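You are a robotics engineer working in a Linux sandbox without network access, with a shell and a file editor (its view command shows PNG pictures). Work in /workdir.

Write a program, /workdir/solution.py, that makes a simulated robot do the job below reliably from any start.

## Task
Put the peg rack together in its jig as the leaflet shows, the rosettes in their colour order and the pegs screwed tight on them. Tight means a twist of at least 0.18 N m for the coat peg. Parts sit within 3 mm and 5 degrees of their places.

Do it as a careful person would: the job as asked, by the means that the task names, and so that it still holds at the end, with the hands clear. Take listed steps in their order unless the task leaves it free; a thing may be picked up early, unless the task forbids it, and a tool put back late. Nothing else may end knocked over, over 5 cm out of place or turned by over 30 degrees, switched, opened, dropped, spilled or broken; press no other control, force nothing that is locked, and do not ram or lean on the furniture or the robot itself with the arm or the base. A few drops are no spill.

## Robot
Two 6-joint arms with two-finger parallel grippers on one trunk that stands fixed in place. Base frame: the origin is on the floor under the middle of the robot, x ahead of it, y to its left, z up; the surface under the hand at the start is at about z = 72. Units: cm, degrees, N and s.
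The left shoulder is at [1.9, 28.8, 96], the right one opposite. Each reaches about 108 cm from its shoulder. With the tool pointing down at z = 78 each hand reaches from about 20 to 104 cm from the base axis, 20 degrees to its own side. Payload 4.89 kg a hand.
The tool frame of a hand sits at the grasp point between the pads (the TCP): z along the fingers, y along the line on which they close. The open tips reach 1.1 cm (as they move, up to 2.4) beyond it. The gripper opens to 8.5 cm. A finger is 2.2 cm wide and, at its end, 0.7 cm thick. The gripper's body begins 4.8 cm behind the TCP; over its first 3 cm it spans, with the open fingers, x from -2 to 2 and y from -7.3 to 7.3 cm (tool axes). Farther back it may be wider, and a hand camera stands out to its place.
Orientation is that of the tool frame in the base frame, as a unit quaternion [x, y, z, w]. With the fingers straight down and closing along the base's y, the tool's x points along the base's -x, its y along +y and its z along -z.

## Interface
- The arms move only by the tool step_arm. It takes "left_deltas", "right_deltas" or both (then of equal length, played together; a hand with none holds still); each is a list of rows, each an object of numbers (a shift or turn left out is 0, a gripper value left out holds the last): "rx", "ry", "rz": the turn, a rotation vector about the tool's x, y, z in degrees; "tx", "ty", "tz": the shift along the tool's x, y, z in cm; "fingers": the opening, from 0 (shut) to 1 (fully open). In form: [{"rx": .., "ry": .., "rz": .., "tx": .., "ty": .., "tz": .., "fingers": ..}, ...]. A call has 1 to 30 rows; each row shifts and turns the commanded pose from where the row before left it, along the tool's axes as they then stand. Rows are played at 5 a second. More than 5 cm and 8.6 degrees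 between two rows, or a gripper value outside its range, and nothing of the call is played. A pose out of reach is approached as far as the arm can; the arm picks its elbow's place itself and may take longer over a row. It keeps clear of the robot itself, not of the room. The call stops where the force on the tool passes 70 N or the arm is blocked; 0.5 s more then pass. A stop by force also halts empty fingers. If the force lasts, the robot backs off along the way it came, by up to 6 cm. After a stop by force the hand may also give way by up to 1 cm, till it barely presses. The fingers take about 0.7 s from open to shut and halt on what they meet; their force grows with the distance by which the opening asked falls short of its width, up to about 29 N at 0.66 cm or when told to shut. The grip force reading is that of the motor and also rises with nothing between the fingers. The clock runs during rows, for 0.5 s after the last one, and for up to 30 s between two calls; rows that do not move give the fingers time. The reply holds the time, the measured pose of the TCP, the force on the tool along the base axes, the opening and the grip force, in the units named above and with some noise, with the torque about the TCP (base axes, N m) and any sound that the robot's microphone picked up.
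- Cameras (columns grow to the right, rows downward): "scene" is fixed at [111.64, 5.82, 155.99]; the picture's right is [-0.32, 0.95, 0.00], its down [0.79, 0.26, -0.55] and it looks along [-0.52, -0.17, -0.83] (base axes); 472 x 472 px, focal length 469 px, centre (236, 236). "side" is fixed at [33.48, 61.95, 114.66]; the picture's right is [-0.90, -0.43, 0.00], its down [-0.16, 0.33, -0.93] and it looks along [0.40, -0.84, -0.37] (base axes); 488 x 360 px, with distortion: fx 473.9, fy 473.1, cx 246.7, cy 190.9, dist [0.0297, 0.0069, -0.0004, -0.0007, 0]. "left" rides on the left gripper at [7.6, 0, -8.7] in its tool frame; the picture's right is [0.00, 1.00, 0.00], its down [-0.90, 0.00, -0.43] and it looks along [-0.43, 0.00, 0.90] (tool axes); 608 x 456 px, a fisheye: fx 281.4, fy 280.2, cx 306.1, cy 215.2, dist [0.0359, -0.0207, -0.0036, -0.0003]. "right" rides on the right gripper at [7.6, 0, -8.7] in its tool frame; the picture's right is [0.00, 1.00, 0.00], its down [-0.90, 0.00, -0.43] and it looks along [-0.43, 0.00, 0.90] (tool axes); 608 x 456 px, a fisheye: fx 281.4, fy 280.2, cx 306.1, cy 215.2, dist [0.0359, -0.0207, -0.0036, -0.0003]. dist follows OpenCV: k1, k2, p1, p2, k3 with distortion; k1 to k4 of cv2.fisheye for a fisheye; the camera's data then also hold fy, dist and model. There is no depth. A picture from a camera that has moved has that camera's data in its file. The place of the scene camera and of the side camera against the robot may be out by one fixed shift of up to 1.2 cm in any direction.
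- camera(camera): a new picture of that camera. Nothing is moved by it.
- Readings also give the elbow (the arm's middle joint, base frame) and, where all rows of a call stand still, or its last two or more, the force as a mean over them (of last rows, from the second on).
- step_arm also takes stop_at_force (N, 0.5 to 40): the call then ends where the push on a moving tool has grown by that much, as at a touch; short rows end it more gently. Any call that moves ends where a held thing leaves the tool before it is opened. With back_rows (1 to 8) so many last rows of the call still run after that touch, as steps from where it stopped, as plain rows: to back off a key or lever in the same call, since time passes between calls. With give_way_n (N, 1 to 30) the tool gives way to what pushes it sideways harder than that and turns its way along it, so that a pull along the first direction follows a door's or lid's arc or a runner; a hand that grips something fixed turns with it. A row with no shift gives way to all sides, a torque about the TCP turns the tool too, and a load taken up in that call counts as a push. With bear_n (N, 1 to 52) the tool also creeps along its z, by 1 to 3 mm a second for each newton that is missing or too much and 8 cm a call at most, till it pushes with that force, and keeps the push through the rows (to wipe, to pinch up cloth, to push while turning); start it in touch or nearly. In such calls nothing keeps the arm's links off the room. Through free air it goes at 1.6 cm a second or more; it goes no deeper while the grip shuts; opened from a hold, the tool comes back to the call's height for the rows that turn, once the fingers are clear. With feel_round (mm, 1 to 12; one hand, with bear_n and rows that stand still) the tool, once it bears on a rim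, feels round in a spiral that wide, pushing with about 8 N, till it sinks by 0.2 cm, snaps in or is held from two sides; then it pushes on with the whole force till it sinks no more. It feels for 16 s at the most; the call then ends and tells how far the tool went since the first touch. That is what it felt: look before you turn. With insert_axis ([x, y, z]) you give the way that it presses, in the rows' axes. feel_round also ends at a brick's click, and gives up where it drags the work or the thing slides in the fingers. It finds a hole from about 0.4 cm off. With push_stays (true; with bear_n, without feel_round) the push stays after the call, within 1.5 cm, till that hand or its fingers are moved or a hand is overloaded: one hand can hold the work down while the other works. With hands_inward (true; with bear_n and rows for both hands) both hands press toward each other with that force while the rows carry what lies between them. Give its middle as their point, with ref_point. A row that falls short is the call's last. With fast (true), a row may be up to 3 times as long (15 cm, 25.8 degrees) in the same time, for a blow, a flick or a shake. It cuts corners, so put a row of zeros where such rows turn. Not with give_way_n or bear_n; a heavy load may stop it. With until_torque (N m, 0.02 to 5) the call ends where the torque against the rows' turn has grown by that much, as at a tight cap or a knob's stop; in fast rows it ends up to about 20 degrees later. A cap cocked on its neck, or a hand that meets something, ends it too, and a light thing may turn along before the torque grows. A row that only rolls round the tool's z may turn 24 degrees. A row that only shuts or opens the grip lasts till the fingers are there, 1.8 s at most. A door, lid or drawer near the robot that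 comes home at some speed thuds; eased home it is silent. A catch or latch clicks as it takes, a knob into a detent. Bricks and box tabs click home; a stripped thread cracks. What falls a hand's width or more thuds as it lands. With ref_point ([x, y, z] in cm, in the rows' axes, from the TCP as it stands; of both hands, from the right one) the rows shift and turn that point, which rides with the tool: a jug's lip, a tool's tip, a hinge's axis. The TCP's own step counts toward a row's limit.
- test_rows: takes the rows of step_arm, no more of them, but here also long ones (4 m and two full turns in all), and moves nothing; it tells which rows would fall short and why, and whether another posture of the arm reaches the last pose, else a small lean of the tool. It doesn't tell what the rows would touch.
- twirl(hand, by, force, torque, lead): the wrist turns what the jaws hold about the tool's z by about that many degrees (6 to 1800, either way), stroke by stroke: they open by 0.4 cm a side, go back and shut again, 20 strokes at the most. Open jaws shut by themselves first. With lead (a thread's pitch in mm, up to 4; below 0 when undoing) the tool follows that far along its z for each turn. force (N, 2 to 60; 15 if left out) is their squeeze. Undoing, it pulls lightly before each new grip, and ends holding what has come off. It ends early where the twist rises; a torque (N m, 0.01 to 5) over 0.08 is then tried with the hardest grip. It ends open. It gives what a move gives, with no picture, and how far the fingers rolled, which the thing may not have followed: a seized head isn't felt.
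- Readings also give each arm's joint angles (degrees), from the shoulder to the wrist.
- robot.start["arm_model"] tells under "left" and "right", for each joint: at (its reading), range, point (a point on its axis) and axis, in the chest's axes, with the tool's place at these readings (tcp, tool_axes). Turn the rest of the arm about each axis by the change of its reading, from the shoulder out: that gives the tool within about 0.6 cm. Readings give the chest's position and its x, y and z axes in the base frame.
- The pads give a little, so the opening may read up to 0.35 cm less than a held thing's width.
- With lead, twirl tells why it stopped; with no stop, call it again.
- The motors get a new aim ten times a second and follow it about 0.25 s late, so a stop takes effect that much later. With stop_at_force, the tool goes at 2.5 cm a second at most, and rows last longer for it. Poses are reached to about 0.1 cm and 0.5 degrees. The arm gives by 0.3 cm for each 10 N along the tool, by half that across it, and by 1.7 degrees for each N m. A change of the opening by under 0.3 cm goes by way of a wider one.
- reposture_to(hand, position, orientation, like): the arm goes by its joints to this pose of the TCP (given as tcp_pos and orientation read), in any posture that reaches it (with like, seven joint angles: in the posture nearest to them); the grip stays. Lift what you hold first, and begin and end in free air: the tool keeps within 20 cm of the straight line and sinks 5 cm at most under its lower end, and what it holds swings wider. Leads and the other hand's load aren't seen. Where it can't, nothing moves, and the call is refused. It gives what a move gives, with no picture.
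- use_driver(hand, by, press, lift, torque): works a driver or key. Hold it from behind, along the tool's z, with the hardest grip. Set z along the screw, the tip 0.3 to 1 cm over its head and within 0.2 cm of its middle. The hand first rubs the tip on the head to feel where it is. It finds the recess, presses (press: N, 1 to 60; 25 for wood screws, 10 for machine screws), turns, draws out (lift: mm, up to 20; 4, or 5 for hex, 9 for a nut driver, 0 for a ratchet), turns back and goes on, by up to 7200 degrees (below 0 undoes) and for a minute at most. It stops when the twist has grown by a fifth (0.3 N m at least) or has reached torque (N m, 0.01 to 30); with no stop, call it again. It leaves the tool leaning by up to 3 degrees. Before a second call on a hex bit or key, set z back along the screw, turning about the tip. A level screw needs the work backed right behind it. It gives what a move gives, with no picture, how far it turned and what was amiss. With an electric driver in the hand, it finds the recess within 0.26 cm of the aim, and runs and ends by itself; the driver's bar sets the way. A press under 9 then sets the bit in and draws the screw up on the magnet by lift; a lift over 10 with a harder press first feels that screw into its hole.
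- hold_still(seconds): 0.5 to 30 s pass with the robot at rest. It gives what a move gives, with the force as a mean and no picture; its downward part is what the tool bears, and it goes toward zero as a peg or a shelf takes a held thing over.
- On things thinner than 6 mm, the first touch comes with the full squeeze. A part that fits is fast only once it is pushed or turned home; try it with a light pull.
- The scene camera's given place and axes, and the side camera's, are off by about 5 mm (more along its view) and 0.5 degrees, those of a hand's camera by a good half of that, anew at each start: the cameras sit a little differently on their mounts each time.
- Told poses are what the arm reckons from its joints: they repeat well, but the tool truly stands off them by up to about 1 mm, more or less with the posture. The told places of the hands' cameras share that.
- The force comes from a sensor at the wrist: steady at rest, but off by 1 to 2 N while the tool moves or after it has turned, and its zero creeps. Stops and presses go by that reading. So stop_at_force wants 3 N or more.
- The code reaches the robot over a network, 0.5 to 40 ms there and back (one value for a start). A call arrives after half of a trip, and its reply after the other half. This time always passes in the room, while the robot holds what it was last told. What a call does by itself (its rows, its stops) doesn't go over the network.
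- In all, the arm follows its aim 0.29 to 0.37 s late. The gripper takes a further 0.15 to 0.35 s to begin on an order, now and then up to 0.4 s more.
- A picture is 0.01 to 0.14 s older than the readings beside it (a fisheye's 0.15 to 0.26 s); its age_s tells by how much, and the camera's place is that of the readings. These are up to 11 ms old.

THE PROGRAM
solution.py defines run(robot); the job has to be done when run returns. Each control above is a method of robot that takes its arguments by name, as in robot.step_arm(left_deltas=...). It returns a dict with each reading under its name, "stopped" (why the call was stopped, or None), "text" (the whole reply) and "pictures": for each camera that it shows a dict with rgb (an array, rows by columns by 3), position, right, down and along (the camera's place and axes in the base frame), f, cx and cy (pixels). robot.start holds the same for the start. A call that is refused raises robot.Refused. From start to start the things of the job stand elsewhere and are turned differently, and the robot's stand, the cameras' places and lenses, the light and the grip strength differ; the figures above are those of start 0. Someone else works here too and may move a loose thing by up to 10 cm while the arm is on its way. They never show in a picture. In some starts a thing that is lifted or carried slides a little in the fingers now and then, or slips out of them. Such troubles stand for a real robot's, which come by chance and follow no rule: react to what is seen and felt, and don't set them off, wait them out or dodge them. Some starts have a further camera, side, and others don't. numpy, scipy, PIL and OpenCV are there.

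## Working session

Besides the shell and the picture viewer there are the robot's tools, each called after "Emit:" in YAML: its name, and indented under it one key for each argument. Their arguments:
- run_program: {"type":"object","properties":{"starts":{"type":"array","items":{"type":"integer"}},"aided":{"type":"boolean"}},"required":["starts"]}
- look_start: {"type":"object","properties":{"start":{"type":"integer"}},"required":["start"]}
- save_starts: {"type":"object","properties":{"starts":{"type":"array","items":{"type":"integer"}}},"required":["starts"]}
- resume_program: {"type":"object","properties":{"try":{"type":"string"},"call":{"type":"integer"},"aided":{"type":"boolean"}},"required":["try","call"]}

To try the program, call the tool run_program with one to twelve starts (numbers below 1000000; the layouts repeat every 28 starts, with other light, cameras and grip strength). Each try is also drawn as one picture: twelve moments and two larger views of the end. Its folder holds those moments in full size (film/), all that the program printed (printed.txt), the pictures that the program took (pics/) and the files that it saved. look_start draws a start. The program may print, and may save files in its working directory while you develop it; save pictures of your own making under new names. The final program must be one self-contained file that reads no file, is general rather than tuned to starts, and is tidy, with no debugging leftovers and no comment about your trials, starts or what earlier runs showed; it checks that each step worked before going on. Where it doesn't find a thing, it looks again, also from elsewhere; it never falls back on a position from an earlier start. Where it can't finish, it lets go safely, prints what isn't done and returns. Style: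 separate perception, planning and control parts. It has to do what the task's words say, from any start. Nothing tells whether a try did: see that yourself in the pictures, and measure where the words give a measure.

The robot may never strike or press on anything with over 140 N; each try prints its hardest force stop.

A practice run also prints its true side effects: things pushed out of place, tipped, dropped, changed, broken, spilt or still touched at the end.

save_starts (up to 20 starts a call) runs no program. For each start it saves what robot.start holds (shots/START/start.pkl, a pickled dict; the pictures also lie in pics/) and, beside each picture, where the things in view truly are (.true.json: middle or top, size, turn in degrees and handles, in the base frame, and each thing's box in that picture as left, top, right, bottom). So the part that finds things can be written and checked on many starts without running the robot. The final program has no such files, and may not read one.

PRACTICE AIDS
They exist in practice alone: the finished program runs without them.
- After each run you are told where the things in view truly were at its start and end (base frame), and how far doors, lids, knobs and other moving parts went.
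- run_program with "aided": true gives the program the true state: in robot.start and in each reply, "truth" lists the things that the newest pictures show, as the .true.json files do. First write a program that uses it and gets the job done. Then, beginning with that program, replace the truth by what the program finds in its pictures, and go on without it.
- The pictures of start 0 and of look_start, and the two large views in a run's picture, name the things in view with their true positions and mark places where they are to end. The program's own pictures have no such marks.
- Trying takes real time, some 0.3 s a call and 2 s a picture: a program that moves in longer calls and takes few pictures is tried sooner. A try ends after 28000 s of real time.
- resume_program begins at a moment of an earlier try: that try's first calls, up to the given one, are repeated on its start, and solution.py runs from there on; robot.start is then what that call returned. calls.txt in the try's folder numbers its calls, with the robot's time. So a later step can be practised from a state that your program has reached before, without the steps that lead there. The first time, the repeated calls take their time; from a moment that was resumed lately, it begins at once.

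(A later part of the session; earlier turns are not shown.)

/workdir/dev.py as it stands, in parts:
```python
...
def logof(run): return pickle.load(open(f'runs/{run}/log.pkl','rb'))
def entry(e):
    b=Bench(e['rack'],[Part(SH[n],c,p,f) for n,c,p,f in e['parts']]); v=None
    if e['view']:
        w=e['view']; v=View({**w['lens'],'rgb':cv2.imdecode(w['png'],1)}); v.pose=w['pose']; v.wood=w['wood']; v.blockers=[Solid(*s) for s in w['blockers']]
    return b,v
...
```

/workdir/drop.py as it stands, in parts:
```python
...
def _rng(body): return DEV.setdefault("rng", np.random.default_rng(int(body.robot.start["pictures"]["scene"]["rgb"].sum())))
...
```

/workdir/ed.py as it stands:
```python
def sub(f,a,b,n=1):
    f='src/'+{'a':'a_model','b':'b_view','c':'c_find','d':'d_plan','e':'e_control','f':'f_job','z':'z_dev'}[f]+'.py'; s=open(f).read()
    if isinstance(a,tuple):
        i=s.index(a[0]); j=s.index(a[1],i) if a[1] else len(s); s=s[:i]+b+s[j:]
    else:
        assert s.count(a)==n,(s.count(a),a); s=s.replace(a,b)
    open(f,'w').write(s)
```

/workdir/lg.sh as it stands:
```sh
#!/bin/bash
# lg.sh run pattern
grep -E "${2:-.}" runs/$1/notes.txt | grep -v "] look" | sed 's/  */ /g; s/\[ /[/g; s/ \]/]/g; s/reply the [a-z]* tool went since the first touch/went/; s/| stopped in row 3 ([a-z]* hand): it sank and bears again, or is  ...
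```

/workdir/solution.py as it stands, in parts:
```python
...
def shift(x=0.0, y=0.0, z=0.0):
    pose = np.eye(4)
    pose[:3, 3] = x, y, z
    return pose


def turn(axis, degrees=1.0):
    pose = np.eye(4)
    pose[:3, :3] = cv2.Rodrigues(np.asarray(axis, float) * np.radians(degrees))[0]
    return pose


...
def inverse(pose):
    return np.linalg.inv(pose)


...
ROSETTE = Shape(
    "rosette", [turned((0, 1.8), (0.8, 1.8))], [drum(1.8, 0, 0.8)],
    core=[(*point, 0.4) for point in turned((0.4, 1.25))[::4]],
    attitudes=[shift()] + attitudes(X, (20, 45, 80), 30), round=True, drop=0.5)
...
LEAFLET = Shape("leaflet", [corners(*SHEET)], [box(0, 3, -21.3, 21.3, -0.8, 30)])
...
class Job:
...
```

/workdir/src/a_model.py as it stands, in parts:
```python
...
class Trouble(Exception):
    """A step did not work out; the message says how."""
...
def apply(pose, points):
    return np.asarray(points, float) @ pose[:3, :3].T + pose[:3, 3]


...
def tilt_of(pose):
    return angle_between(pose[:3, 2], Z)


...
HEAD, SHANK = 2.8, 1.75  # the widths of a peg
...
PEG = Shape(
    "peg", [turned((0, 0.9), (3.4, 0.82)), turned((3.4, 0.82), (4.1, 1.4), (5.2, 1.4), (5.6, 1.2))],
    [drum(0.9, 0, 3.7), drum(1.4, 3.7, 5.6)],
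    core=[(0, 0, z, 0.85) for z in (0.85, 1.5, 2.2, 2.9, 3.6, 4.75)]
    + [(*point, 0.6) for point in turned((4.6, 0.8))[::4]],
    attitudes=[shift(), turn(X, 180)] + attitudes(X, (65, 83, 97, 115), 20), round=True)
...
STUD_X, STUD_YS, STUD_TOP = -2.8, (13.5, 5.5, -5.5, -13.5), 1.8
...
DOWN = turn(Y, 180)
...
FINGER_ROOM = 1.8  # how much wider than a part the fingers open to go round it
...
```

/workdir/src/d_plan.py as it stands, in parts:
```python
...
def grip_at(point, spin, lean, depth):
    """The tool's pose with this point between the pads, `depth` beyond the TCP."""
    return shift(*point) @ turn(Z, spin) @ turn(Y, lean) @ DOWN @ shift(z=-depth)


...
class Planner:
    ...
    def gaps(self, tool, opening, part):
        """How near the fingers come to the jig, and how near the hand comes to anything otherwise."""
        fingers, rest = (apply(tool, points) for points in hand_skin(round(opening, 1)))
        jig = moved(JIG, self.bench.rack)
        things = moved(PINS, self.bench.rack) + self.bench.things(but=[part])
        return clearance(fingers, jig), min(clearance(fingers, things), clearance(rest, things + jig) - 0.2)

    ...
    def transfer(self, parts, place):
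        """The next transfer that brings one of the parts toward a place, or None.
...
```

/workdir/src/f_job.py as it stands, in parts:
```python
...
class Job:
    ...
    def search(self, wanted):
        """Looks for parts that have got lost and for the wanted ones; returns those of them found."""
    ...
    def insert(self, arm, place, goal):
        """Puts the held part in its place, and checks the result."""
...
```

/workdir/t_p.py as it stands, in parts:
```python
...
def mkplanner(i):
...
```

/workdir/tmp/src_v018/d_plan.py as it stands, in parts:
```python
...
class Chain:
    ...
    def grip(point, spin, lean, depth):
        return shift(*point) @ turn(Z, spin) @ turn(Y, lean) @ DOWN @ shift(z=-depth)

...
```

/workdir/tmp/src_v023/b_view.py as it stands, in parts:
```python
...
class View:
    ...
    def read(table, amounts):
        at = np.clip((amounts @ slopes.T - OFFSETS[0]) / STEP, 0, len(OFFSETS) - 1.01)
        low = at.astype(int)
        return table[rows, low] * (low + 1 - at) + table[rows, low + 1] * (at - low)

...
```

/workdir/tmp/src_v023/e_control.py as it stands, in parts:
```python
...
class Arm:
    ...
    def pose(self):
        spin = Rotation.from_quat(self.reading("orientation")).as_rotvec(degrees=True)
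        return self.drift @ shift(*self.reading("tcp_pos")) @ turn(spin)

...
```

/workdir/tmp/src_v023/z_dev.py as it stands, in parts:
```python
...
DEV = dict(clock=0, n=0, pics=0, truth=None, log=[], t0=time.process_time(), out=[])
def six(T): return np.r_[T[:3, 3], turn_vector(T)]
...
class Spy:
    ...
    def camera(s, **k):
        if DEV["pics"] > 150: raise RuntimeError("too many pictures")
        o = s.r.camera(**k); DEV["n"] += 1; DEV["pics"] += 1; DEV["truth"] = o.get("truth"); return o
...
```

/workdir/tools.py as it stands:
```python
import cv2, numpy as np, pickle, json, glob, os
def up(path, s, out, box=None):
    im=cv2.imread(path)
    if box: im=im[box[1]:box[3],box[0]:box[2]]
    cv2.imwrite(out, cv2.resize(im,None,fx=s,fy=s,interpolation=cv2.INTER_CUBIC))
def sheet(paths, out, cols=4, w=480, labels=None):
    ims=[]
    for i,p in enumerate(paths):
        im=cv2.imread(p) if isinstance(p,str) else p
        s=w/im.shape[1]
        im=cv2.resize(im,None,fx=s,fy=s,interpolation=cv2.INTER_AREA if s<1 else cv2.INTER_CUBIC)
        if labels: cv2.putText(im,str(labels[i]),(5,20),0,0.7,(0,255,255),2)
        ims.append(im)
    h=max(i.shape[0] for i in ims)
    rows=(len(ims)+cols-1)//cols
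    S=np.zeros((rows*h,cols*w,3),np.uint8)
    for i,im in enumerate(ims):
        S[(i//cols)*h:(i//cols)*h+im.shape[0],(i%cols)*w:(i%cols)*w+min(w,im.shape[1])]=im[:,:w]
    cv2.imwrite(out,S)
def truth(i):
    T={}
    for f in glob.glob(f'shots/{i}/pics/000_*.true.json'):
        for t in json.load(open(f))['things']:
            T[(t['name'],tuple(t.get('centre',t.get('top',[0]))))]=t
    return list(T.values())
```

```bash
cd /workdir && grep -H "Trouble" runs/0{07,08,09,10,11,12,13,14,15,16,17,18,21}*/printed.txt 2>/dev/null | sed 's/runs.//; s/.printed.txt:Trouble://' | sort | uniq -c | cut -c1-110 | head -60
```

```text
      1 010_start0 the bracket does not go into its place.
     10 010_start22 not found: peg, peg.
      1 010_start22 the peg does not show in the fingers as it should.
      1 010_start22 the peg is no longer on its stud.
      1 010_start3 not found: bracket, bracket.
     10 010_start3 not found: bracket.
      1 010_start3 the bracket does not go into its place.
      1 012_start29 the peg does not show in the fingers as it should.
      1 012_start31 the blue rosette has slid too far in the fingers.
      1 012_start31 the shelf has slid too far in the fingers.
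      1 012_start41 the shelf has slid too far in the fingers.
      6 012_start41 there is no way to take hold of a peg.
      1 012_start48 the blue rosette has slid too far in the fingers.
      1 015_start104 the blue rosette has slid too far in the fingers.
      1 015_start104 the green rosette has slid too far in the fingers.
      1 015_start104 the peg slipped out of the fingers.
      1 018_start202 the peg slipped out of the fingers.
      1 021_start1006 the shelf is not where it was.
```

```bash
cd /workdir && cat > /tmp/mv.py <<'E'
exec(open('dev.py').read())
import os,re
n=0
for run in sorted(glob.glob('runs/01[0-9]_*')+glob.glob('runs/02*')):
    if not os.path.exists(run+'/log.pkl') or 'start' not in run: continue
    try: L=[e for e in logof(run[5:]) if e.get('truth')]
    except Exception as x: continue
    if not L: continue
    s=int(re.search(r'start(\d+)',run)[1]); T0=[t for t in truth(s%28) if 'centre' in t]; n+=1
    # until the first peg is taken
    first=[int(m) for m in re.findall(r'\[(\d+) p\d+ \d+s\] gripped (?:peg|bracket)',open(run+'/notes.txt').read())] if os.path.exists(run+'/notes.txt') else []
    seen={}
    for e in L:
        for t in e['truth']:
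            if 'centre' not in t or 'rosette' in t['name']: continue
            if first and e['n']>=first[0] and t['name'] in('coat peg','shelf bracket','rack shelf'): continue
            K=seen.setdefault(t['name'],[np.array(u['centre']) for u in T0 if u['name']==t['name']])
            if all(np.linalg.norm(k-t['centre'])>.8 for k in K): K.append(np.array(t['centre']))
    odd={k:np.round(v,1).tolist() for k,v in seen.items() if len(v)>{'coat peg':4,'shelf bracket':3}.get(k,1)}
    if odd: print(run[5:],str(odd)[:260])
print(n)
E
python3 /tmp/mv.py
```

```text
010_start0 {'shelf bracket': [[61.5, 1.0, 76.5], [61.5, -8.0, 76.5], [61.5, -17.0, 76.5], [74.8, 9.9, 80.0], [74.9, 10.0, 80.8], [74.6, 9.9, 76.9], [74.6, -8.0, 80.0], [74.7, -8.1, 76.9], [74.8, -26.1, 79.9], [74.6, -26.1, 76.9]], 'rack shelf': [[83.3, -8.0, 77.1], [79.3
010_start12 {'shelf bracket': [[51.5, 11.0, 76.5], [51.5, 2.0, 76.5], [51.5, -7.0, 76.5], [64.8, 19.9, 79.9], [64.7, 19.9, 76.9], [64.8, 2.0, 80.0], [64.8, 1.9, 76.9], [65.0, -16.1, 79.9], [64.7, -16.1, 76.9]], 'rack shelf': [[73.3, 2.0, 77.1], [69.5, 2.0, 80.5], [67.7, 1
010_start22 {'coat peg': [[50.9, -15.4, 75.7], [53.5, -20.9, 75.7], [65.7, -23.6, 75.7], [79.2, -11.7, 74.8], [60.7, 20.3, 80.9], [60.8, 20.9, 83.7], [60.3, 20.5, 78.7], [60.4, 12.5, 80.9], [63.4, 20.3, 85.7], [61.0, 12.8, 84.2], [62.1, 18.1, 80.0], [60.2, 10.3, 80.1], [6
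010_start3 {'shelf bracket': [[71.5, 11.0, 76.5], [71.5, 2.0, 76.5], [71.5, -7.0, 76.5], [84.9, 19.8, 79.9], [71.5, 5.2, 75.3], [71.5, -3.8, 75.3], [71.5, -12.5, 75.3]], 'coat peg': [[73.8, -18.3, 75.7], [84.4, -30.9, 74.8], [90.6, -26.9, 75.7], [91.1, -36.0, 74.8], [80.
015_start69 {'polishing cloth': [[110.5, -33.9, 72.1], [109.5, -34.3, 72.1]]}
022_start400 {'rack jig': [[66.5, -3.0, 73.3], [68.6, -2.7, 73.3], [67.9, -1.6, 73.3]], 'rack back': [[68.5, -3.0, 74.7], [70.3, -2.8, 76.4], [73.1, -2.7, 75.5], [71.0, -2.8, 75.3], [70.1, -2.8, 74.7], [69.8, -1.6, 74.7]]}
53
```

```bash
cd /workdir; cat > jolt.py <<'E'

# ---- practice: the rack is believed to be elsewhere ----
_advance = Job.advance
def advance(self, place, parts):
    r = _rng(self.body)
    if not DEV.get("jolted") and place.shape is ROSETTE and r.random() < .2:
        DEV["jolted"] = True; old = self.bench.rack; d = r.uniform(-3, 3, 3); self.bench.rack = old @ shift(*d[:2]) @ turn(Z, d[2]); print("JOLT", d)
        for thing in self.places + self.bench.parts:
            if thing.pose is not None and thing.shape is not LEAFLET: thing.pose = self.bench.rack @ inverse(old) @ thing.pose
    return _advance(self, place, parts)
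Job.advance = advance
E
sed -i 's/> 150: raise/> 200: raise/' src/z_dev.py; rm -rf tmp/src_v024 && cp -r src tmp/src_v024 && ./build.sh dev && sed 's/WHICH/{"rosette": 0, "peg": 1, "bracket": 2, "shelf": 0}/' drop.py >> solution.py && cat jolt.py >> solution.py && python3 -c "import solution" && python3 -m pyflakes solution.py 2>&1 | head; python3 t_p.py 20 5 13 | tail -12
```

```text
1918 solution.py
python3.13: No module named pyflakes
L 20 [83.5 -8. ]
  blue rosette 5.7 left False [-5 27  1  0  0  0] [ 1 10  2  0  0  0] 5.4
  green rosette 5.6 left False [  7  27   1   0   0 -30] [  1  10   2   0   0 -30] 5.3
  peg 7.0 right False [  5 -37   0  10 -10  90] [ -7 -25   3  36  63 -52] 9.0
  shelf 3.6 right True [ 10  -4   6  19  19 -89] [  4  -4   6  19  19 -89] 1.2
L 5 [73.5 -3. ]
  peg 7.8 right False [ -6 -36   0  20 -20  88] [ -7 -25   3  18  68 -26] 5.1
L 13 [83.5 -3. ]
  blue rosette 5.6 left False [-5 27  1  0  0  0] [1 3 2 0 0 0] 5.4
  peg 4.1 right False [-11 -22   4   0   0   0] [ -8 -10   4   0   0   0] 24.9
  peg 7.7 right False [ 12 -37   0   9  -9  90] [ -7 -25   3  36  63 -52] 10.2
  shelf 4.5 right True [ 10  -5   6  28  28 -87] [  4  -5   6  28  28 -87] 1.5
```

Emit:
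run_program:
  starts: [420,421,422,423,424,425,426,427]
  aided: true

```text
start 420: the program ran to its end; ended at 1089 s after 550 calls; force stops 0; side effects: none; picture: runs/024_start420/film.png
truly, at the start (base frame, cm): red rosette middle [74.5, 19.0, 74.3], turned -90.0 degrees; yellow rosette middle [62.5, 19.0, 74.3], turned -90.0 degrees; green rosette middle [80.5, 19.0, 74.3], turned -90.0 degrees; blue rosette middle [68.5, 19.0, 74.3], turned -90.0 degrees; shelf bracket middle [61.5, 1.0, 76.5], turned -90.0 degrees; shelf bracket middle [61.5, -8.0, 76.5], turned -90.0 degrees; shelf bracket middle [61.5, -17.0, 76.5], turned -90.0 degrees; rack shelf middle [83.3, -8.0, 77.1], turned -90.0 degrees; coat peg middle [61.7, -39.5, 75.7], turned 100.0 degrees; coat peg middle [74.9, -36.6, 75.7], turned -34.0 degrees; coat peg middle [56.7, -31.6, 74.8], turned 90.0 degrees; coat peg middle [82.1, -33.5, 75.7], turned -86.0 degrees; tin of wax middle [85.5, -58.0, 74.0], turned -90.0 degrees; sanding block middle [85.0, 31.5, 73.5], turned -2.0 degrees; rack back middle [73.5, -8.0, 74.7], turned -90.0 degrees; spray cleaner trigger middle [102.5, -60.0, 90.0], turned to -0.0 degrees (shut 0.0, open 20.0)
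truly, at the end (base frame, cm): red rosette middle [70.8, 5.4, 75.1], turned -91.0 degrees; yellow rosette middle [70.7, -2.6, 75.1], turned -90.0 degrees; green rosette middle [70.7, -13.5, 75.1], turned -89.0 degrees; blue rosette middle [70.8, -21.5, 75.1], turned -90.0 degrees; shelf bracket middle [74.7, -8.1, 76.9], turned -1.0 degrees; shelf bracket middle [74.7, -26.1, 76.9], turned 0.0 degrees; shelf bracket middle [74.8, 9.9, 76.9], turned 0.0 degrees; rack shelf middle [77.7, -8.1, 77.5], turned -90.0 degrees; coat peg middle [70.7, -13.5, 78.3], turned 84.0 degrees; coat peg middle [70.8, 5.5, 78.3], turned -48.0 degrees; coat peg middle [70.7, -21.5, 78.3], turned 69.0 degrees; coat peg middle [70.7, -2.5, 78.3], turned -133.0 degrees; sanding block middle [85.0, 31.5, 73.5], turned -2.0 degrees; small scrubbing brush middle [84.5, 39.3, 73.7], turned 2.0 degrees; tin of wax middle [85.5, -58.0, 74.0], turned -90.0 degrees; rack back middle [73.5, -8.1, 74.7], turned -90.0 degrees
truly, parts that move: spray cleaner trigger turns from 0 (shut) to 20 (open) degrees: -0 at the start, -0 to -0 on the way, -0 at the end; mist button slides from 0 (shut) to 5 (open) mm: -0 at the start, -0 to -0 on the way, -0 at the end
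Trouble: the peg slipped out of the fingers.
A peg is screwed on with 0.20 N m.
A peg is screwed on with 0.26 N m.
A peg is screwed on with 0.22 N m.
A peg is screwed on with 0.22 N m.
Trouble: the bracket slipped out of the fingers.
Trouble: the bracket slipped out of the fingers.
Trouble: there is no way to take hold of a bracket.
Trouble: the bracket slipped out of the fingers.
The rack is assembled.
MB 288 cpu 182 clock 1089.3 pics 129

start 421: the program ran to its end; ended at 1138 s after 536 calls; force stops 0; side effects: none; picture: runs/024_start421/film.png
truly, at the start (base frame, cm): red rosette middle [79.5, 34.0, 74.3], turned -90.0 degrees; yellow rosette middle [67.5, 34.0, 74.3], turned -90.0 degrees; green rosette middle [85.5, 34.0, 74.3], turned -90.0 degrees; blue rosette middle [73.5, 34.0, 74.3], turned -90.0 degrees; shelf bracket middle [66.5, 16.0, 76.5], turned -90.0 degrees; shelf bracket middle [66.5, 7.0, 76.5], turned -90.0 degrees; shelf bracket middle [66.5, -2.0, 76.5], turned -90.0 degrees; rack shelf middle [88.3, 7.0, 77.1], turned -90.0 degrees; coat peg middle [86.1, -15.9, 75.7], turned -2.0 degrees; coat peg middle [77.4, -19.6, 75.7], turned -64.0 degrees; coat peg middle [65.1, -11.0, 75.7], turned 5.0 degrees; coat peg middle [98.5, -15.6, 74.8], turned -84.0 degrees; rack jig middle [76.5, 7.0, 73.3], turned -90.0 degrees
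truly, at the end (base frame, cm): red rosette middle [75.8, 20.5, 75.1], turned -91.0 degrees; yellow rosette middle [75.8, 12.5, 75.1], turned -90.0 degrees; green rosette middle [75.8, 1.5, 75.1], turned -89.0 degrees; blue rosette middle [75.8, -6.5, 75.1], turned -91.0 degrees; shelf bracket middle [79.8, 7.0, 76.9], turned 0.0 degrees; shelf bracket middle [79.8, -11.0, 76.9], turned 1.0 degrees; shelf bracket middle [79.8, 25.0, 76.9], turned 0.0 degrees; rack shelf middle [82.8, 7.0, 77.5], turned -90.0 degrees; coat peg middle [75.8, 12.5, 78.3], turned -64.0 degrees; coat peg middle [75.8, 20.5, 78.3], turned -81.0 degrees; coat peg middle [75.8, -6.5, 78.3], turned -41.0 degrees; coat peg middle [75.8, 1.5, 78.3], turned -114.0 degrees; sanding block middle [90.0, 46.5, 73.5], turned -2.0 degrees; small scrubbing brush middle [89.5, 54.3, 73.7], turned 2.0 degrees; tin of wax middle [90.5, -43.0, 74.0], turned -90.0 degrees; rack back middle [78.6, 7.0, 74.7], turned -90.0 degrees
truly, parts that move: mist button slides from 0 (shut) to 5 (open) mm: -0 at the start, -0 to -0 on the way, -0 at the end
JOLT [-0.73  2.46 -2.59]
Trouble: the red rosette is not where it was.
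Trouble: the rack is not where it was.
Trouble: the peg slipped out of the fingers.
A peg is screwed on with 0.26 N m.
A peg is screwed on with 0.28 N m.
A peg is screwed on with 0.28 N m.
Trouble: there is no way to take hold of a peg.
Trouble: there is no way to take hold of a peg.
A peg is screwed on with 0.28 N m.
Trouble: the bracket slipped out of the fingers.
Trouble: the bracket slipped out of the fingers.
The rack is assembled.
MB 378 cpu 256 clock 1138.1 pics 148

start 422: the program ran to its end; ended at 843 s after 421 calls; force stops 0; side effects: none; picture: runs/024_start422/film.png
truly, at the start (base frame, cm): red rosette middle [79.5, 29.0, 74.3], turned -90.0 degrees; yellow rosette middle [67.5, 29.0, 74.3], turned -90.0 degrees; green rosette middle [85.5, 29.0, 74.3], turned -90.0 degrees; blue rosette middle [73.5, 29.0, 74.3], turned -90.0 degrees; shelf bracket middle [66.5, 11.0, 76.5], turned -90.0 degrees; shelf bracket middle [66.5, 2.0, 76.5], turned -90.0 degrees; shelf bracket middle [66.5, -7.0, 76.5], turned -90.0 degrees; rack shelf middle [88.3, 2.0, 77.1], turned -90.0 degrees; coat peg middle [88.2, -28.7, 75.7], turned 81.0 degrees; coat peg middle [71.4, -27.6, 75.7], turned -56.0 degrees; coat peg middle [62.1, -26.8, 74.8], turned -109.0 degrees; coat peg middle [84.5, -39.1, 74.8], turned 42.0 degrees; rack jig middle [76.5, 2.0, 73.3], turned -90.0 degrees; rack back middle [78.5, 2.0, 74.7], turned -90.0 degrees
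truly, at the end (base frame, cm): red rosette middle [75.8, 15.5, 75.1], turned -89.0 degrees; yellow rosette middle [75.7, 7.4, 75.1], turned -90.0 degrees; green rosette middle [75.8, -3.5, 75.1], turned -90.0 degrees; blue rosette middle [75.7, -11.6, 75.1], turned -91.0 degrees; shelf bracket middle [79.7, -16.1, 76.9], turned 0.0 degrees; shelf bracket middle [79.7, 19.9, 76.9], turned 0.0 degrees; shelf bracket middle [79.7, 1.9, 76.9], turned 0.0 degrees; rack shelf middle [82.7, 2.0, 77.5], turned -90.0 degrees; coat peg middle [75.7, -3.6, 78.3], turned 63.0 degrees; coat peg middle [75.7, 7.4, 78.3], turned -75.0 degrees; coat peg middle [75.7, 15.4, 78.3], turned 169.0 degrees; coat peg middle [75.7, -11.6, 78.3], turned 22.0 degrees; sanding block middle [90.0, 41.5, 73.5], turned -2.0 degrees; small scrubbing brush middle [89.5, 49.3, 73.7], turned 2.0 degrees; tin of wax middle [90.5, -48.0, 74.0], turned -90.0 degrees; rack jig middle [76.5, 2.0, 73.3], turned -90.0 degrees
truly, parts that move: mist button slides from 0 (shut) to 5 (open) mm: -0 at the start, -0 to -0 on the way, -0 at the end
JOLT [ 1.95 -1.2   2.2 ]
Trouble: the bracket is not where it was.
Trouble: the rack is not where it was.
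Trouble: the peg slipped out of the fingers.
A peg is screwed on with 0.28 N m.
A peg is screwed on with 0.28 N m.
A peg is screwed on with 0.28 N m.
A peg is screwed on with 0.28 N m.
Trouble: the bracket slipped out of the fingers.
Trouble: the bracket slipped out of the fingers.
The rack is assembled.
MB 302 cpu 147 clock 842.9 pics 121

start 423: the program ran to its end; ended at 1135 s after 518 calls; force stops 0; side effects: none; picture: runs/024_start423/film.png
truly, at the start (base frame, cm): red rosette middle [84.5, 29.0, 74.3], turned -90.0 degrees; yellow rosette middle [72.5, 29.0, 74.3], turned -90.0 degrees; green rosette middle [90.5, 29.0, 74.3], turned -90.0 degrees; blue rosette middle [78.5, 29.0, 74.3], turned -90.0 degrees; shelf bracket middle [71.5, 11.0, 76.5], turned -90.0 degrees; shelf bracket middle [71.5, 2.0, 76.5], turned -90.0 degrees; shelf bracket middle [71.5, -7.0, 76.5], turned -90.0 degrees; rack shelf middle [93.3, 2.0, 77.1], turned -90.0 degrees; coat peg middle [73.8, -18.3, 75.7], turned 55.0 degrees; coat peg middle [84.4, -30.9, 74.8], turned -131.0 degrees; coat peg middle [90.6, -26.9, 75.7], turned 60.0 degrees; coat peg middle [91.1, -36.0, 74.8], turned 67.0 degrees; rack jig middle [81.5, 2.0, 73.3], turned -90.0 degrees; rack back middle [83.5, 2.0, 74.7], turned -90.0 degrees
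truly, at the end (base frame, cm): red rosette middle [80.8, 15.4, 75.1], turned -90.0 degrees; yellow rosette middle [80.7, 7.4, 75.1], turned -91.0 degrees; green rosette middle [80.7, -3.5, 75.1], turned -91.0 degrees; blue rosette middle [80.8, -11.5, 75.1], turned -94.0 degrees; shelf bracket middle [84.8, 2.0, 76.9], turned 0.0 degrees; shelf bracket middle [82.8, 12.7, 75.1], turned -36.0 degrees; shelf bracket middle [84.8, 20.0, 76.9], turned 0.0 degrees; rack shelf middle [87.7, 2.0, 77.5], turned -90.0 degrees; coat peg middle [80.8, 15.5, 78.3], turned 49.0 degrees; coat peg middle [80.7, -3.5, 78.3], turned -146.0 degrees; coat peg middle [80.8, 7.5, 78.3], turned 42.0 degrees; coat peg middle [80.7, -11.5, 78.3], turned 52.0 degrees; sanding block middle [95.0, 41.5, 73.5], turned -2.0 degrees; small scrubbing brush middle [94.5, 49.3, 73.7], turned 2.0 degrees; tin of wax middle [95.5, -48.0, 74.0], turned -90.0 degrees; rack back middle [83.5, 2.0, 74.7], turned -90.0 degrees
JOLT [ 1.35  2.37 -0.05]
Trouble: the peg is not where it was.
Trouble: the rack is not where it was.
Trouble: the peg slipped out of the fingers.
A peg is screwed on with 0.26 N m.
A peg is screwed on with 0.24 N m.
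A peg is screwed on with 0.26 N m.
A peg is screwed on with 0.26 N m.
Trouble: the bracket slipped out of the fingers.
Trouble: the bracket slipped out of the fingers.
Trouble: there is no way to take hold of a bracket.
Trouble: there is no way to take hold of a bracket.
Trouble: there is no way to take hold of a bracket.
Trouble: there is no way to take hold of a bracket.
Trouble: there is no way to take hold of a bracket.
Trouble: there is no way to take hold of a bracket.
Trouble: there is no way to take hold of a bracket.
Trouble: there is no way to take hold of a bracket.
Trouble: there is no way to take hold of a bracket.
Trouble: there is no way to take hold of a bracket.
Trouble: there is no way to take hold of a bracket.
Trouble: there is no way to take hold of a bracket.
SKIP the bracket could not be fitted
The rack is assembled.
MB 305 cpu 317 clock 1135.5 pics 147

start 424: the program ran to its end; ended at 1426 s after 592 calls; force stops 0; side effects: pr shelf is still touched; picture: runs/024_start424/film.png
truly, at the start (base frame, cm): red rosette middle [79.5, 29.0, 74.3], turned -90.0 degrees; yellow rosette middle [67.5, 29.0, 74.3], turned -90.0 degrees; green rosette middle [85.5, 29.0, 74.3], turned -90.0 degrees; blue rosette middle [73.5, 29.0, 74.3], turned -90.0 degrees; shelf bracket middle [66.5, 11.0, 76.5], turned -90.0 degrees; shelf bracket middle [66.5, 2.0, 76.5], turned -90.0 degrees; shelf bracket middle [66.5, -7.0, 76.5], turned -90.0 degrees; rack shelf middle [88.3, 2.0, 77.1], turned -90.0 degrees; coat peg middle [63.5, -20.7, 75.7], turned -72.0 degrees; coat peg middle [74.8, -21.2, 75.7], turned -153.0 degrees; coat peg middle [84.4, -24.8, 75.7], turned 16.0 degrees; coat peg middle [88.8, -34.6, 74.8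], turned 70.0 degrees; rack back middle [78.5, 2.0, 74.7], turned -90.0 degrees; rack jig middle [76.5, 2.0, 73.3], turned -90.0 degrees
truly, at the end (base frame, cm): red rosette middle [75.8, 15.6, 75.1], turned -90.0 degrees; yellow rosette middle [75.7, 7.4, 75.1], turned -90.0 degrees; green rosette middle [75.8, -3.5, 75.1], turned -90.0 degrees; blue rosette middle [75.8, -11.5, 75.1], turned -91.0 degrees; shelf bracket middle [79.7, 2.0, 76.9], turned 0.0 degrees; shelf bracket middle [67.1, -20.6, 73.3], turned -92.0 degrees; shelf bracket middle [79.8, 20.0, 76.9], turned 0.0 degrees; rack shelf middle [84.3, 2.0, 80.5], turned -90.0 degrees; coat peg middle [69.5, 14.2, 74.1], turned 170.0 degrees; coat peg middle [75.8, 15.5, 78.3], turned -167.0 degrees; coat peg middle [75.7, 7.5, 78.3], turned -2.0 degrees; coat peg middle [75.7, -3.5, 78.3], turned 57.0 degrees; rack back middle [78.5, 2.0, 74.7], turned -90.0 degrees; rack jig middle [76.5, 2.0, 73.3], turned -90.0 degrees; rack leaflet middle [103.1, 8.7, 86.2], turned -95.0 degrees; sanding block middle [90.0, 41.5, 73.5], turned -2.0 degrees
truly, parts that move: mist button slides from 0 (shut) to 5 (open) mm: -0 at the start, -0 to -0 on the way, -0 at the end; spray cleaner trigger turns from 0 (shut) to 20 (open) degrees: -0 at the start, -0 to -0 on the way, -0 at the end
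Trouble: the peg slipped out of the fingers.
A peg is screwed on with 0.26 N m.
A peg is screwed on with 0.26 N m.
A peg is screwed on with 0.28 N m.
Trouble: there is no way to take hold of a peg.
Trouble: there is no way to take hold of a peg.
Trouble: there is no way to take hold of a peg.
Trouble: there is no way to take hold of a peg.
Trouble: there is no way to take hold of a peg.
Trouble: there is no way to take hold of a peg.
Trouble: there is no way to take hold of a peg.
Trouble: there is no way to take hold of a peg.
Trouble: there is no way to take hold of a peg.
Trouble: there is no way to take hold of a peg.
Trouble: there is no way to take hold of a peg.
Trouble: there is no way to take hold of a peg.
SKIP the peg could not be fitted
Trouble: the bracket slipped out of the fingers.
Trouble: the bracket slipped out of the fingers.
Trouble: the bracket has slid too far in the fingers.
SKIP the bracket could not be found
Traceback (most recent call last):
  File "solution.py", line 1257, in view
    view = View(picture or self.robot.camera(camera=camera)["pictures"][camera])
                           ~~~~~~~~~~~~~~~~~^^^^^^^^^^^^^^^
  File "solution.py", line 1910, in camera
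    if DEV["pics"] > 200: raise RuntimeError("too many pictures")
                          ^^^^^^^^^^^^^^^^^^^^^^^^^^^^^^^^^^^^^^^
RuntimeError: too many pictures
MB 476 cpu 636 clock 1426.1 pics 201

start 425: the program ran to its end; ended at 844 s after 430 calls; force stops 0; side effects: none; picture: runs/024_start425/film.png
truly, at the start (base frame, cm): red rosette middle [74.5, 24.0, 74.3], turned -90.0 degrees; yellow rosette middle [62.5, 24.0, 74.3], turned -90.0 degrees; green rosette middle [80.5, 24.0, 74.3], turned -90.0 degrees; blue rosette middle [68.5, 24.0, 74.3], turned -90.0 degrees; shelf bracket middle [61.5, 6.0, 76.5], turned -90.0 degrees; shelf bracket middle [61.5, -3.0, 76.5], turned -90.0 degrees; shelf bracket middle [61.5, -12.0, 76.5], turned -90.0 degrees; rack shelf middle [83.3, -3.0, 77.1], turned -90.0 degrees; coat peg middle [59.7, -36.3, 74.8], turned -43.0 degrees; coat peg middle [67.0, -37.0, 73.5], turned 4.0 degrees; coat peg middle [80.6, -28.6, 75.7], turned 87.0 degrees; coat peg middle [79.6, -34.2, 75.7], turned 108.0 degrees; rack back middle [73.5, -3.0, 74.7], turned -90.0 degrees; rack jig middle [71.5, -3.0, 73.3], turned -90.0 degrees; tin of wax middle [85.5, -53.0, 74.0], turned -90.0 degrees; sanding block middle [85.0, 36.5, 73.5], turned -2.0 degrees
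truly, at the end (base frame, cm): red rosette middle [70.8, 10.5, 75.1], turned -90.0 degrees; yellow rosette middle [70.8, 2.5, 75.1], turned -91.0 degrees; green rosette middle [70.8, -8.6, 75.1], turned -90.0 degrees; blue rosette middle [70.8, -16.5, 75.1], turned -91.0 degrees; shelf bracket middle [74.8, 15.0, 76.9], turned 0.0 degrees; shelf bracket middle [74.8, -3.0, 76.9], turned 0.0 degrees; shelf bracket middle [74.8, -21.0, 76.9], turned 0.0 degrees; rack shelf middle [77.7, -3.0, 77.5], turned -90.0 degrees; coat peg middle [70.8, 2.5, 78.3], turned -56.0 degrees; coat peg middle [70.8, -8.5, 78.3], turned -83.0 degrees; coat peg middle [70.8, -16.5, 78.3], turned 75.0 degrees; coat peg middle [70.8, 10.5, 78.3], turned 95.0 degrees; sanding block middle [85.0, 36.5, 73.5], turned -2.0 degrees; small scrubbing brush middle [84.5, 44.3, 73.7], turned 2.0 degrees; tin of wax middle [85.5, -53.0, 74.0], turned -90.0 degrees; rack back middle [73.6, -3.0, 74.7], turned -90.0 degrees
JOLT [ 1.02  0.12 -0.2 ]
Trouble: the red rosette is not where it was.
Trouble: the rack is not where it was.
Trouble: the peg slipped out of the fingers.
A peg is screwed on with 0.28 N m.
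A peg is screwed on with 0.26 N m.
Trouble: the peg slipped out of the fingers.
A peg is screwed on with 0.28 N m.
A peg is screwed on with 0.26 N m.
Trouble: the bracket slipped out of the fingers.
Trouble: the bracket slipped out of the fingers.
The rack is assembled.
MB 290 cpu 137 clock 844.2 pics 107

start 426: the program ran to its end; ended at 1070 s after 461 calls; force stops 0; side effects: none; picture: runs/024_start426/film.png
truly, at the start (base frame, cm): red rosette middle [64.5, 34.0, 74.3], turned -90.0 degrees; yellow rosette middle [52.5, 34.0, 74.3], turned -90.0 degrees; green rosette middle [70.5, 34.0, 74.3], turned -90.0 degrees; blue rosette middle [58.5, 34.0, 74.3], turned -90.0 degrees; shelf bracket middle [51.5, 16.0, 76.5], turned -90.0 degrees; shelf bracket middle [51.5, 7.0, 76.5], turned -90.0 degrees; shelf bracket middle [51.5, -2.0, 76.5], turned -90.0 degrees; rack shelf middle [73.3, 7.0, 77.1], turned -90.0 degrees; coat peg middle [47.8, -25.8, 74.8], turned -118.0 degrees; coat peg middle [55.1, -19.5, 75.7], turned -105.0 degrees; coat peg middle [48.3, -13.7, 75.7], turned 28.0 degrees; coat peg middle [71.9, -24.0, 75.7], turned 38.0 degrees; rack back middle [63.5, 7.0, 74.7], turned -90.0 degrees; rack jig middle [61.5, 7.0, 73.3], turned -90.0 degrees; sanding block middle [75.0, 46.5, 73.5], turned -2.0 degrees; small scrubbing brush middle [74.5, 54.3, 73.7], turned 2.0 degrees
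truly, at the end (base frame, cm): red rosette middle [60.8, 20.5, 75.1], turned -89.0 degrees; yellow rosette middle [60.8, 12.5, 75.1], turned -90.0 degrees; green rosette middle [60.7, 1.5, 75.1], turned -90.0 degrees; blue rosette middle [60.7, -6.5, 75.1], turned -90.0 degrees; shelf bracket middle [64.8, -11.0, 76.9], turned 0.0 degrees; shelf bracket middle [64.8, 25.0, 76.9], turned 0.0 degrees; shelf bracket middle [64.8, 7.0, 76.9], turned 0.0 degrees; rack shelf middle [67.7, 7.0, 77.5], turned -90.0 degrees; coat peg middle [60.7, 1.5, 78.3], turned -133.0 degrees; coat peg middle [60.8, 20.5, 78.3], turned -120.0 degrees; coat peg middle [54.7, 12.8, 74.1], turned 18.0 degrees; coat peg middle [60.8, 12.5, 78.3], turned 24.0 degrees; sanding block middle [75.0, 46.5, 73.5], turned -2.0 degrees; small scrubbing brush middle [74.5, 54.3, 73.7], turned 2.0 degrees; tin of wax middle [75.5, -43.0, 74.0], turned -90.0 degrees; rack back middle [63.5, 7.0, 74.7], turned -90.0 degrees
truly, parts that move: mist button slides from 0 (shut) to 5 (open) mm: -0 at the start, -0 to -0 on the way, -0 at the end
JOLT [-2.48  2.08  1.36]
Trouble: the red rosette is not where it was.
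Trouble: the rack is not where it was.
Trouble: the peg slipped out of the fingers.
A peg is screwed on with 0.28 N m.
A peg is screwed on with 0.28 N m.
A peg is screwed on with 0.28 N m.
Trouble: there is no way to take hold of a peg.
Trouble: there is no way to take hold of a peg.
Trouble: there is no way to take hold of a peg.
Trouble: there is no way to take hold of a peg.
Trouble: there is no way to take hold of a peg.
Trouble: there is no way to take hold of a peg.
Trouble: there is no way to take hold of a peg.
Trouble: there is no way to take hold of a peg.
Trouble: there is no way to take hold of a peg.
Trouble: there is no way to take hold of a peg.
Trouble: there is no way to take hold of a peg.
Trouble: there is no way to take hold of a peg.
SKIP the peg could not be fitted
Trouble: the bracket slipped out of the fingers.
Trouble: the bracket slipped out of the fingers.
The rack is assembled.
MB 359 cpu 417 clock 1069.9 pics 150

start 427: the program ran to its end; ended at 1667 s after 872 calls; force stops 0; side effects: none; picture: runs/024_start427/film.png
truly, at the start (base frame, cm): red rosette middle [84.5, 34.0, 74.3], turned -90.0 degrees; yellow rosette middle [72.5, 34.0, 74.3], turned -90.0 degrees; green rosette middle [90.5, 34.0, 74.3], turned -90.0 degrees; blue rosette middle [78.5, 34.0, 74.3], turned -90.0 degrees; shelf bracket middle [71.5, 16.0, 76.5], turned -90.0 degrees; shelf bracket middle [71.5, 7.0, 76.5], turned -90.0 degrees; shelf bracket middle [71.5, -2.0, 76.5], turned -90.0 degrees; rack shelf middle [93.3, 7.0, 77.1], turned -90.0 degrees; coat peg middle [72.7, -12.9, 75.7], turned -164.0 degrees; coat peg middle [87.8, -15.8, 75.7], turned -175.0 degrees; coat peg middle [81.9, -19.9, 75.7], turned 46.0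 degrees; coat peg middle [89.5, -22.1, 75.7], turned -151.0 degrees
truly, at the end (base frame, cm): red rosette middle [84.5, 34.0, 74.3], turned -90.0 degrees; yellow rosette middle [85.2, 19.8, 75.1], turned -90.0 degrees; green rosette middle [80.5, -0.5, 75.1], turned -77.0 degrees; blue rosette middle [85.0, 8.3, 75.1], turned -105.0 degrees; shelf bracket middle [71.5, 16.0, 76.5], turned -90.0 degrees; shelf bracket middle [71.5, 7.0, 76.5], turned -90.0 degrees; shelf bracket middle [71.5, -2.0, 76.5], turned -90.0 degrees; rack shelf middle [93.3, 7.0, 77.1], turned -90.0 degrees; coat peg middle [72.7, -12.9, 75.7], turned -164.0 degrees; coat peg middle [87.8, -15.8, 75.7], turned -175.0 degrees; coat peg middle [81.9, -19.9, 75.7], turned 46.0 degrees; coat peg middle [89.5, -22.1, 75.7], turned -151.0 degrees; rack back middle [83.5, 7.2, 74.7], turned -90.0 degrees; rack jig middle [81.5, 7.1, 73.3], turned -90.0 degrees; rack leaflet middle [109.2, 12.1, 86.2], turned -91.0 degrees; sanding block middle [95.0, 46.5, 73.5], turned -2.0 degrees
truly, parts that move: mist button slides from 0 (shut) to 5 (open) mm: -0 at the start, -0 to -0 on the way, -0 at the end
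JOLT [ 0.07 -1.7  -0.57]
Trouble: the red rosette is not where it was.
Trouble: the blue rosette does not go into its place.
Trouble: the peg is not where it was.
Trouble: the blue rosette does not go into its place.
Trouble: the blue rosette does not go into its place.
Trouble: the blue rosette does not go into its place.
Trouble: the blue rosette does not go into its place.
Trouble: the blue rosette does not go into its place.
Trouble: the blue rosette does not go into its place.
Trouble: the blue rosette does not go into its place.
Trouble: the blue rosette does not go into its place.
Trouble: the blue rosette does not go into its place.
SKIP the rosette could not be fitted
Trouble: the green rosette does not go into its place.
Trouble: the bracket is not where it was.
Trouble: the green rosette slipped out of the fingers.
Trouble: the yellow rosette does not go into its place.
Trouble: the yellow rosette does not go into its place.
Trouble: the yellow rosette does not go into its place.
Trouble: the yellow rosette does not go into its place.
Trouble: the yellow rosette does not go into its place.
Traceback (most recent call last):
  File "solution.py", line 1257, in view
    view = View(picture or self.robot.camera(camera=camera)["pictures"][camera])
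                           ~~~~~~~~~~~~~~~~~^^^^^^^^^^^^^^^
  File "solution.py", line 1910, in camera
    if DEV["pics"] > 200: raise RuntimeError("too many pictures")
                          ^^^^^^^^^^^^^^^^^^^^^^^^^^^^^^^^^^^^^^^
RuntimeError: too many pictures
MB 300 cpu 145 clock 1666.7 pics 201
```

```bash
cd /workdir; cat > /tmp/e.py <<'E'
import sys; sys.path.insert(0,'.')
from ed import sub
sub('d','''def grips(shape, pose):''','''def skew_grips(pose):
    """Ways to take a fallen peg's head from above, with the fingers turned up to halfway along it."""
    head = apply(pose, (0, 0, 4.75))
    found = [inverse(pose) @ grip_at(head, spin, lean, depth)
             for spin, lean, depth in itertools.product(range(0, 360, 10), (0, 15, -15), (1.7, 2.1))]
    return [(4 + 2 * abs(grip[2, 1]), HEAD + 0.1, grip) for grip in found if abs(grip[2, 1]) < 0.72]


def grips(shape, pose):''')
sub('d','''(0.1, 0.5, 0.9))
''','''(0.1, 0.5, 0.9))
        found += skew_grips(pose)
''')
sub('f','''        else:
            raise Trouble(f"the {part} does not go into its place")''','''        else:
            self.misfits = RACK_IN_DOUBT
            raise Trouble(f"the {part} does not go into its place")''')
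sub('f','if self.misfits >= 3:','if self.misfits >= RACK_IN_DOUBT:')
sub('f','if self.misfits < 3:','if self.misfits < RACK_IN_DOUBT:')
sub('f','''NEAR_THE_JIG = ''','''RACK_IN_DOUBT = 3  # after so many views in a row that it does not fit, the rack is sought anew
NEAR_THE_JIG = ''')
sub('f','self.misfits = 0  # how many views in a row have not shown the rack in its place','self.misfits = 0')
E
python3 /tmp/e.py; cat > /tmp/a.py <<'E'
exec(open('t_p.py').read().split("if __name__")[0])
def note(*a,**k): pass
for r in sys.argv[1:]:
  L=logof(r); N=[int(l[1:].split()[0]) for l in open(f'runs/{r}/notes.txt') if 'no way to take hold of a peg' in l][0]; e=[e for e in L if e['n']<=N and e['view']][-1]
  s,b0,pl=mkplanner(int(r[9:])%28); b,v=entry(e); pl.bench=b
  p=[p for p in b.parts if p.shape is PEG and not p.fitted and p.pose is not None][0]
  print(r,apply(inverse(b.rack),p.middle), p.pose[:3,2])
  R=[]
  for cost,w,g in grips(PEG,p.pose):
    t=p.pose@g
    if tilt_of(t)<110: continue
    gp=pl.gaps(t,w+FINGER_ROOM,p); R.append((min(gp),gp,w,180-tilt_of(t)))
  for q in sorted(R,key=lambda r:-r[0])[:3]: print('  ',np.round(q[1],2),q[2],round(q[3]))
  t=time.time(); tr=pl.transfer([p],b.rack@shift(STUD_X,-13.5,.8)); print(tr and (pl.cost,tr.width,tr.final,six(inverse(b.rack)@tr.goal),six(inverse(b.rack)@tr.goal@tr.grip@DOWN)),time.time()-t)
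E
(python3 /tmp/a.py 024_start421 024_start424 > /tmp/m1 & python3 /tmp/a.py 024_start426 023_start416 > /tmp/m2; wait); cat /tmp/m1 /tmp/m2; for s in 2 14 24; do python3 t_mc.py peg $s $((s+1)); done & for s in 28 35 36; do python3 t_mc.py peg $s $((s+1)); done; wait; ./lg.sh 024_start424 . 170 | grep -v "in slot" | sed -n '/DROP bracket/,$p' | grep -B9 -A12 "slid too far" | head -40
```

```text
024_start421 [-8.85  7.44 -0.66] [-0.29  0.95  0.1 ]
   [-0.05  0.08] 5.6 13
   [-0.05  0.08] 5.6 13
   [-0.06  0.07] 5.6 6
None 50.780841588974
024_start424 [-9.01 12.26 -0.85] [-0.24 -0.96  0.12]
   [-0.25 -0.1 ] 2.9 15
   [-0.25 -0.1 ] 2.9 15
   [-0.25  0.05] 2.9 0
None 81.94422793388367
024_start426 [-8.76  5.78 -0.68] [-0.35  0.93  0.11]
   [-0.04  0.33] 5.6 14
   [-0.04  0.33] 5.6 14
   [-0.22 -0.11] 2.9 0
None 25.15755033493042
023_start416 [  7.48 -14.99  -0.07] [-0.07  1.   -0.07]
   [0.01 0.59] 5.6 24
   [0.01 0.59] 5.6 24
   [0.01 0.3 ] 5.6 13
(np.float64(19.557279818113678), np.float64(5.6), False, array([ -8.72, -22.5 ,  -0.9 ,  46.58, -73.32, -52.65]), array([-11.27, -22.5 ,   1.29,   5.5 ,   5.5 ,  89.88])) 74.35351204872131
FAIL 2 L23 [-10.7 2.8 0.9] z[ 0.5 -0.8 0. ] up[0. 1. 0.] none 25s
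FAIL 28 L18 [ 6.8 -0.7 0.5] z[-0.2 0.8 0.5] up[ 0. -0.8 0.5] none 40s
ok 14 L4 [-9. -3.8 0.3] z[ 0.7 0.6 -0.3] up[ 0. -1. -0.3] | 15.2 r w2.9 0>25 86s | 5.5 r w2.8 43>40 1s | 0.0 r w2.8 0>0 0s
FAIL 35 L2 [-5.5 9.2 1.3] z[-0.3 -0.9 0.1] up[0. 1. 0.1] none 81s
ok 24 L10 [ -7.2 -10.7 -0. ] z[-0. 1. 0.3] up[0. 1. 0.3] | 14.1 r w2.9 15>61 34s | -0.0 r w2.8 0>0 0s
ok 36 L10 [-7.8 6. 0.3] z[0.5 0.7 0.5] up[0. 0.9 0.5] | 16.3 r w2.9 15>16 31s | 6.0 r w2.8 23>60 1s | 0.0 r w2.8 0>0 0s
[351 p97 1013s] gripped bracket 7.2 [0.04 0.04 -0.02 0.11 -0.11 -0.08]
[356 p99 1020s] held bracket 0.24 [0.05 0.02 -0.01 0.65 0.39 -0.46] | tb [-0.2 0.08 0.1] tilt 89
[358 p99 1025s] seat touch True -0.01
[360 p100 1028s] set down 0.28 [0 0 -0.02 0 2.55 0.]
[362 p100 1030s] ==== transfer bracket 9.79 left False [-11.65 21.8 0.58 -36.16 34.59 87.31] [-13.93 0 1.63 0 -45. -0.]
[365 p101 1038s] relook bracket 0.37 [-0.01 0 -0.02 0 -0.16 -0.] | tb [0.04 0.02 -0.05] tilt 90
[368 p101 1044s] gripped bracket 4.81 [0.04 -0.04 -0.04 -0.27 -0.21 0.27]
[373 p103 1051s] held bracket 0.26 [-0.04 0.05 0.08 -0.05 -0.24 0.15] | tb [0.06 -0.09 0.04] tilt 1
[373 p103 1051s] swapped bracket 0.26 0.28
[373 p103 1051s] trouble the bracket has slid too far in the fingers
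[384 p106 1066s] swapped bracket 0.03 0.05
[384 p106 1066s] swapped bracket 0.01 0.07
[384 p106 1066s] find bracket 0.36 [-12.1 0 1.8] 0.0 True
[384 p106 1066s] ==== transfer bracket 0.77 left True [-12.1 0.8 4.6 0 0 90.28] [2.05 0 5. 0 0 0.]
[387 p107 1077s] relook bracket 0.43 [0.02 0.03 0 0 0. 0.43] | tb [0.1 -0.01 -0.] tilt 0
[390 p107 1081s] gripped bracket 0.92 [0.04 -0.01 0.02 0.32 0 -0.03]
[395 p109 1088s] held bracket 0.25 [0 0.02 0.03 -0.11 -0.49 0.09] | tb [-0.02 0.03 0.02] tilt 0
[397 p109 1091s] seat touch True 1.12
[398 p109 1093s] seat borne [0.02 0 -0.08 -0.23 -0.14 -0.36]
[401 p111 1096s] placed bracket 0.4 [-0.06 -0.03 0.03 0.21 -0.04 -0.04] | tb [0.01 0.04 -0.03] tilt 0
[401 p111 1096s] ==== transfer bracket 19.08 right False [-9.01 -2.98 0.43 5.81 -8.65 2.31] [-11.5 -23.38 -0.17 -11.77 11.77 89.44]
[404 p112 1111s] relook bracket 0.41 [-0.03 0.23 -0.04 0.53 -0.58 1.87] | tb [0.13 0.04 -0.] tilt 90
```

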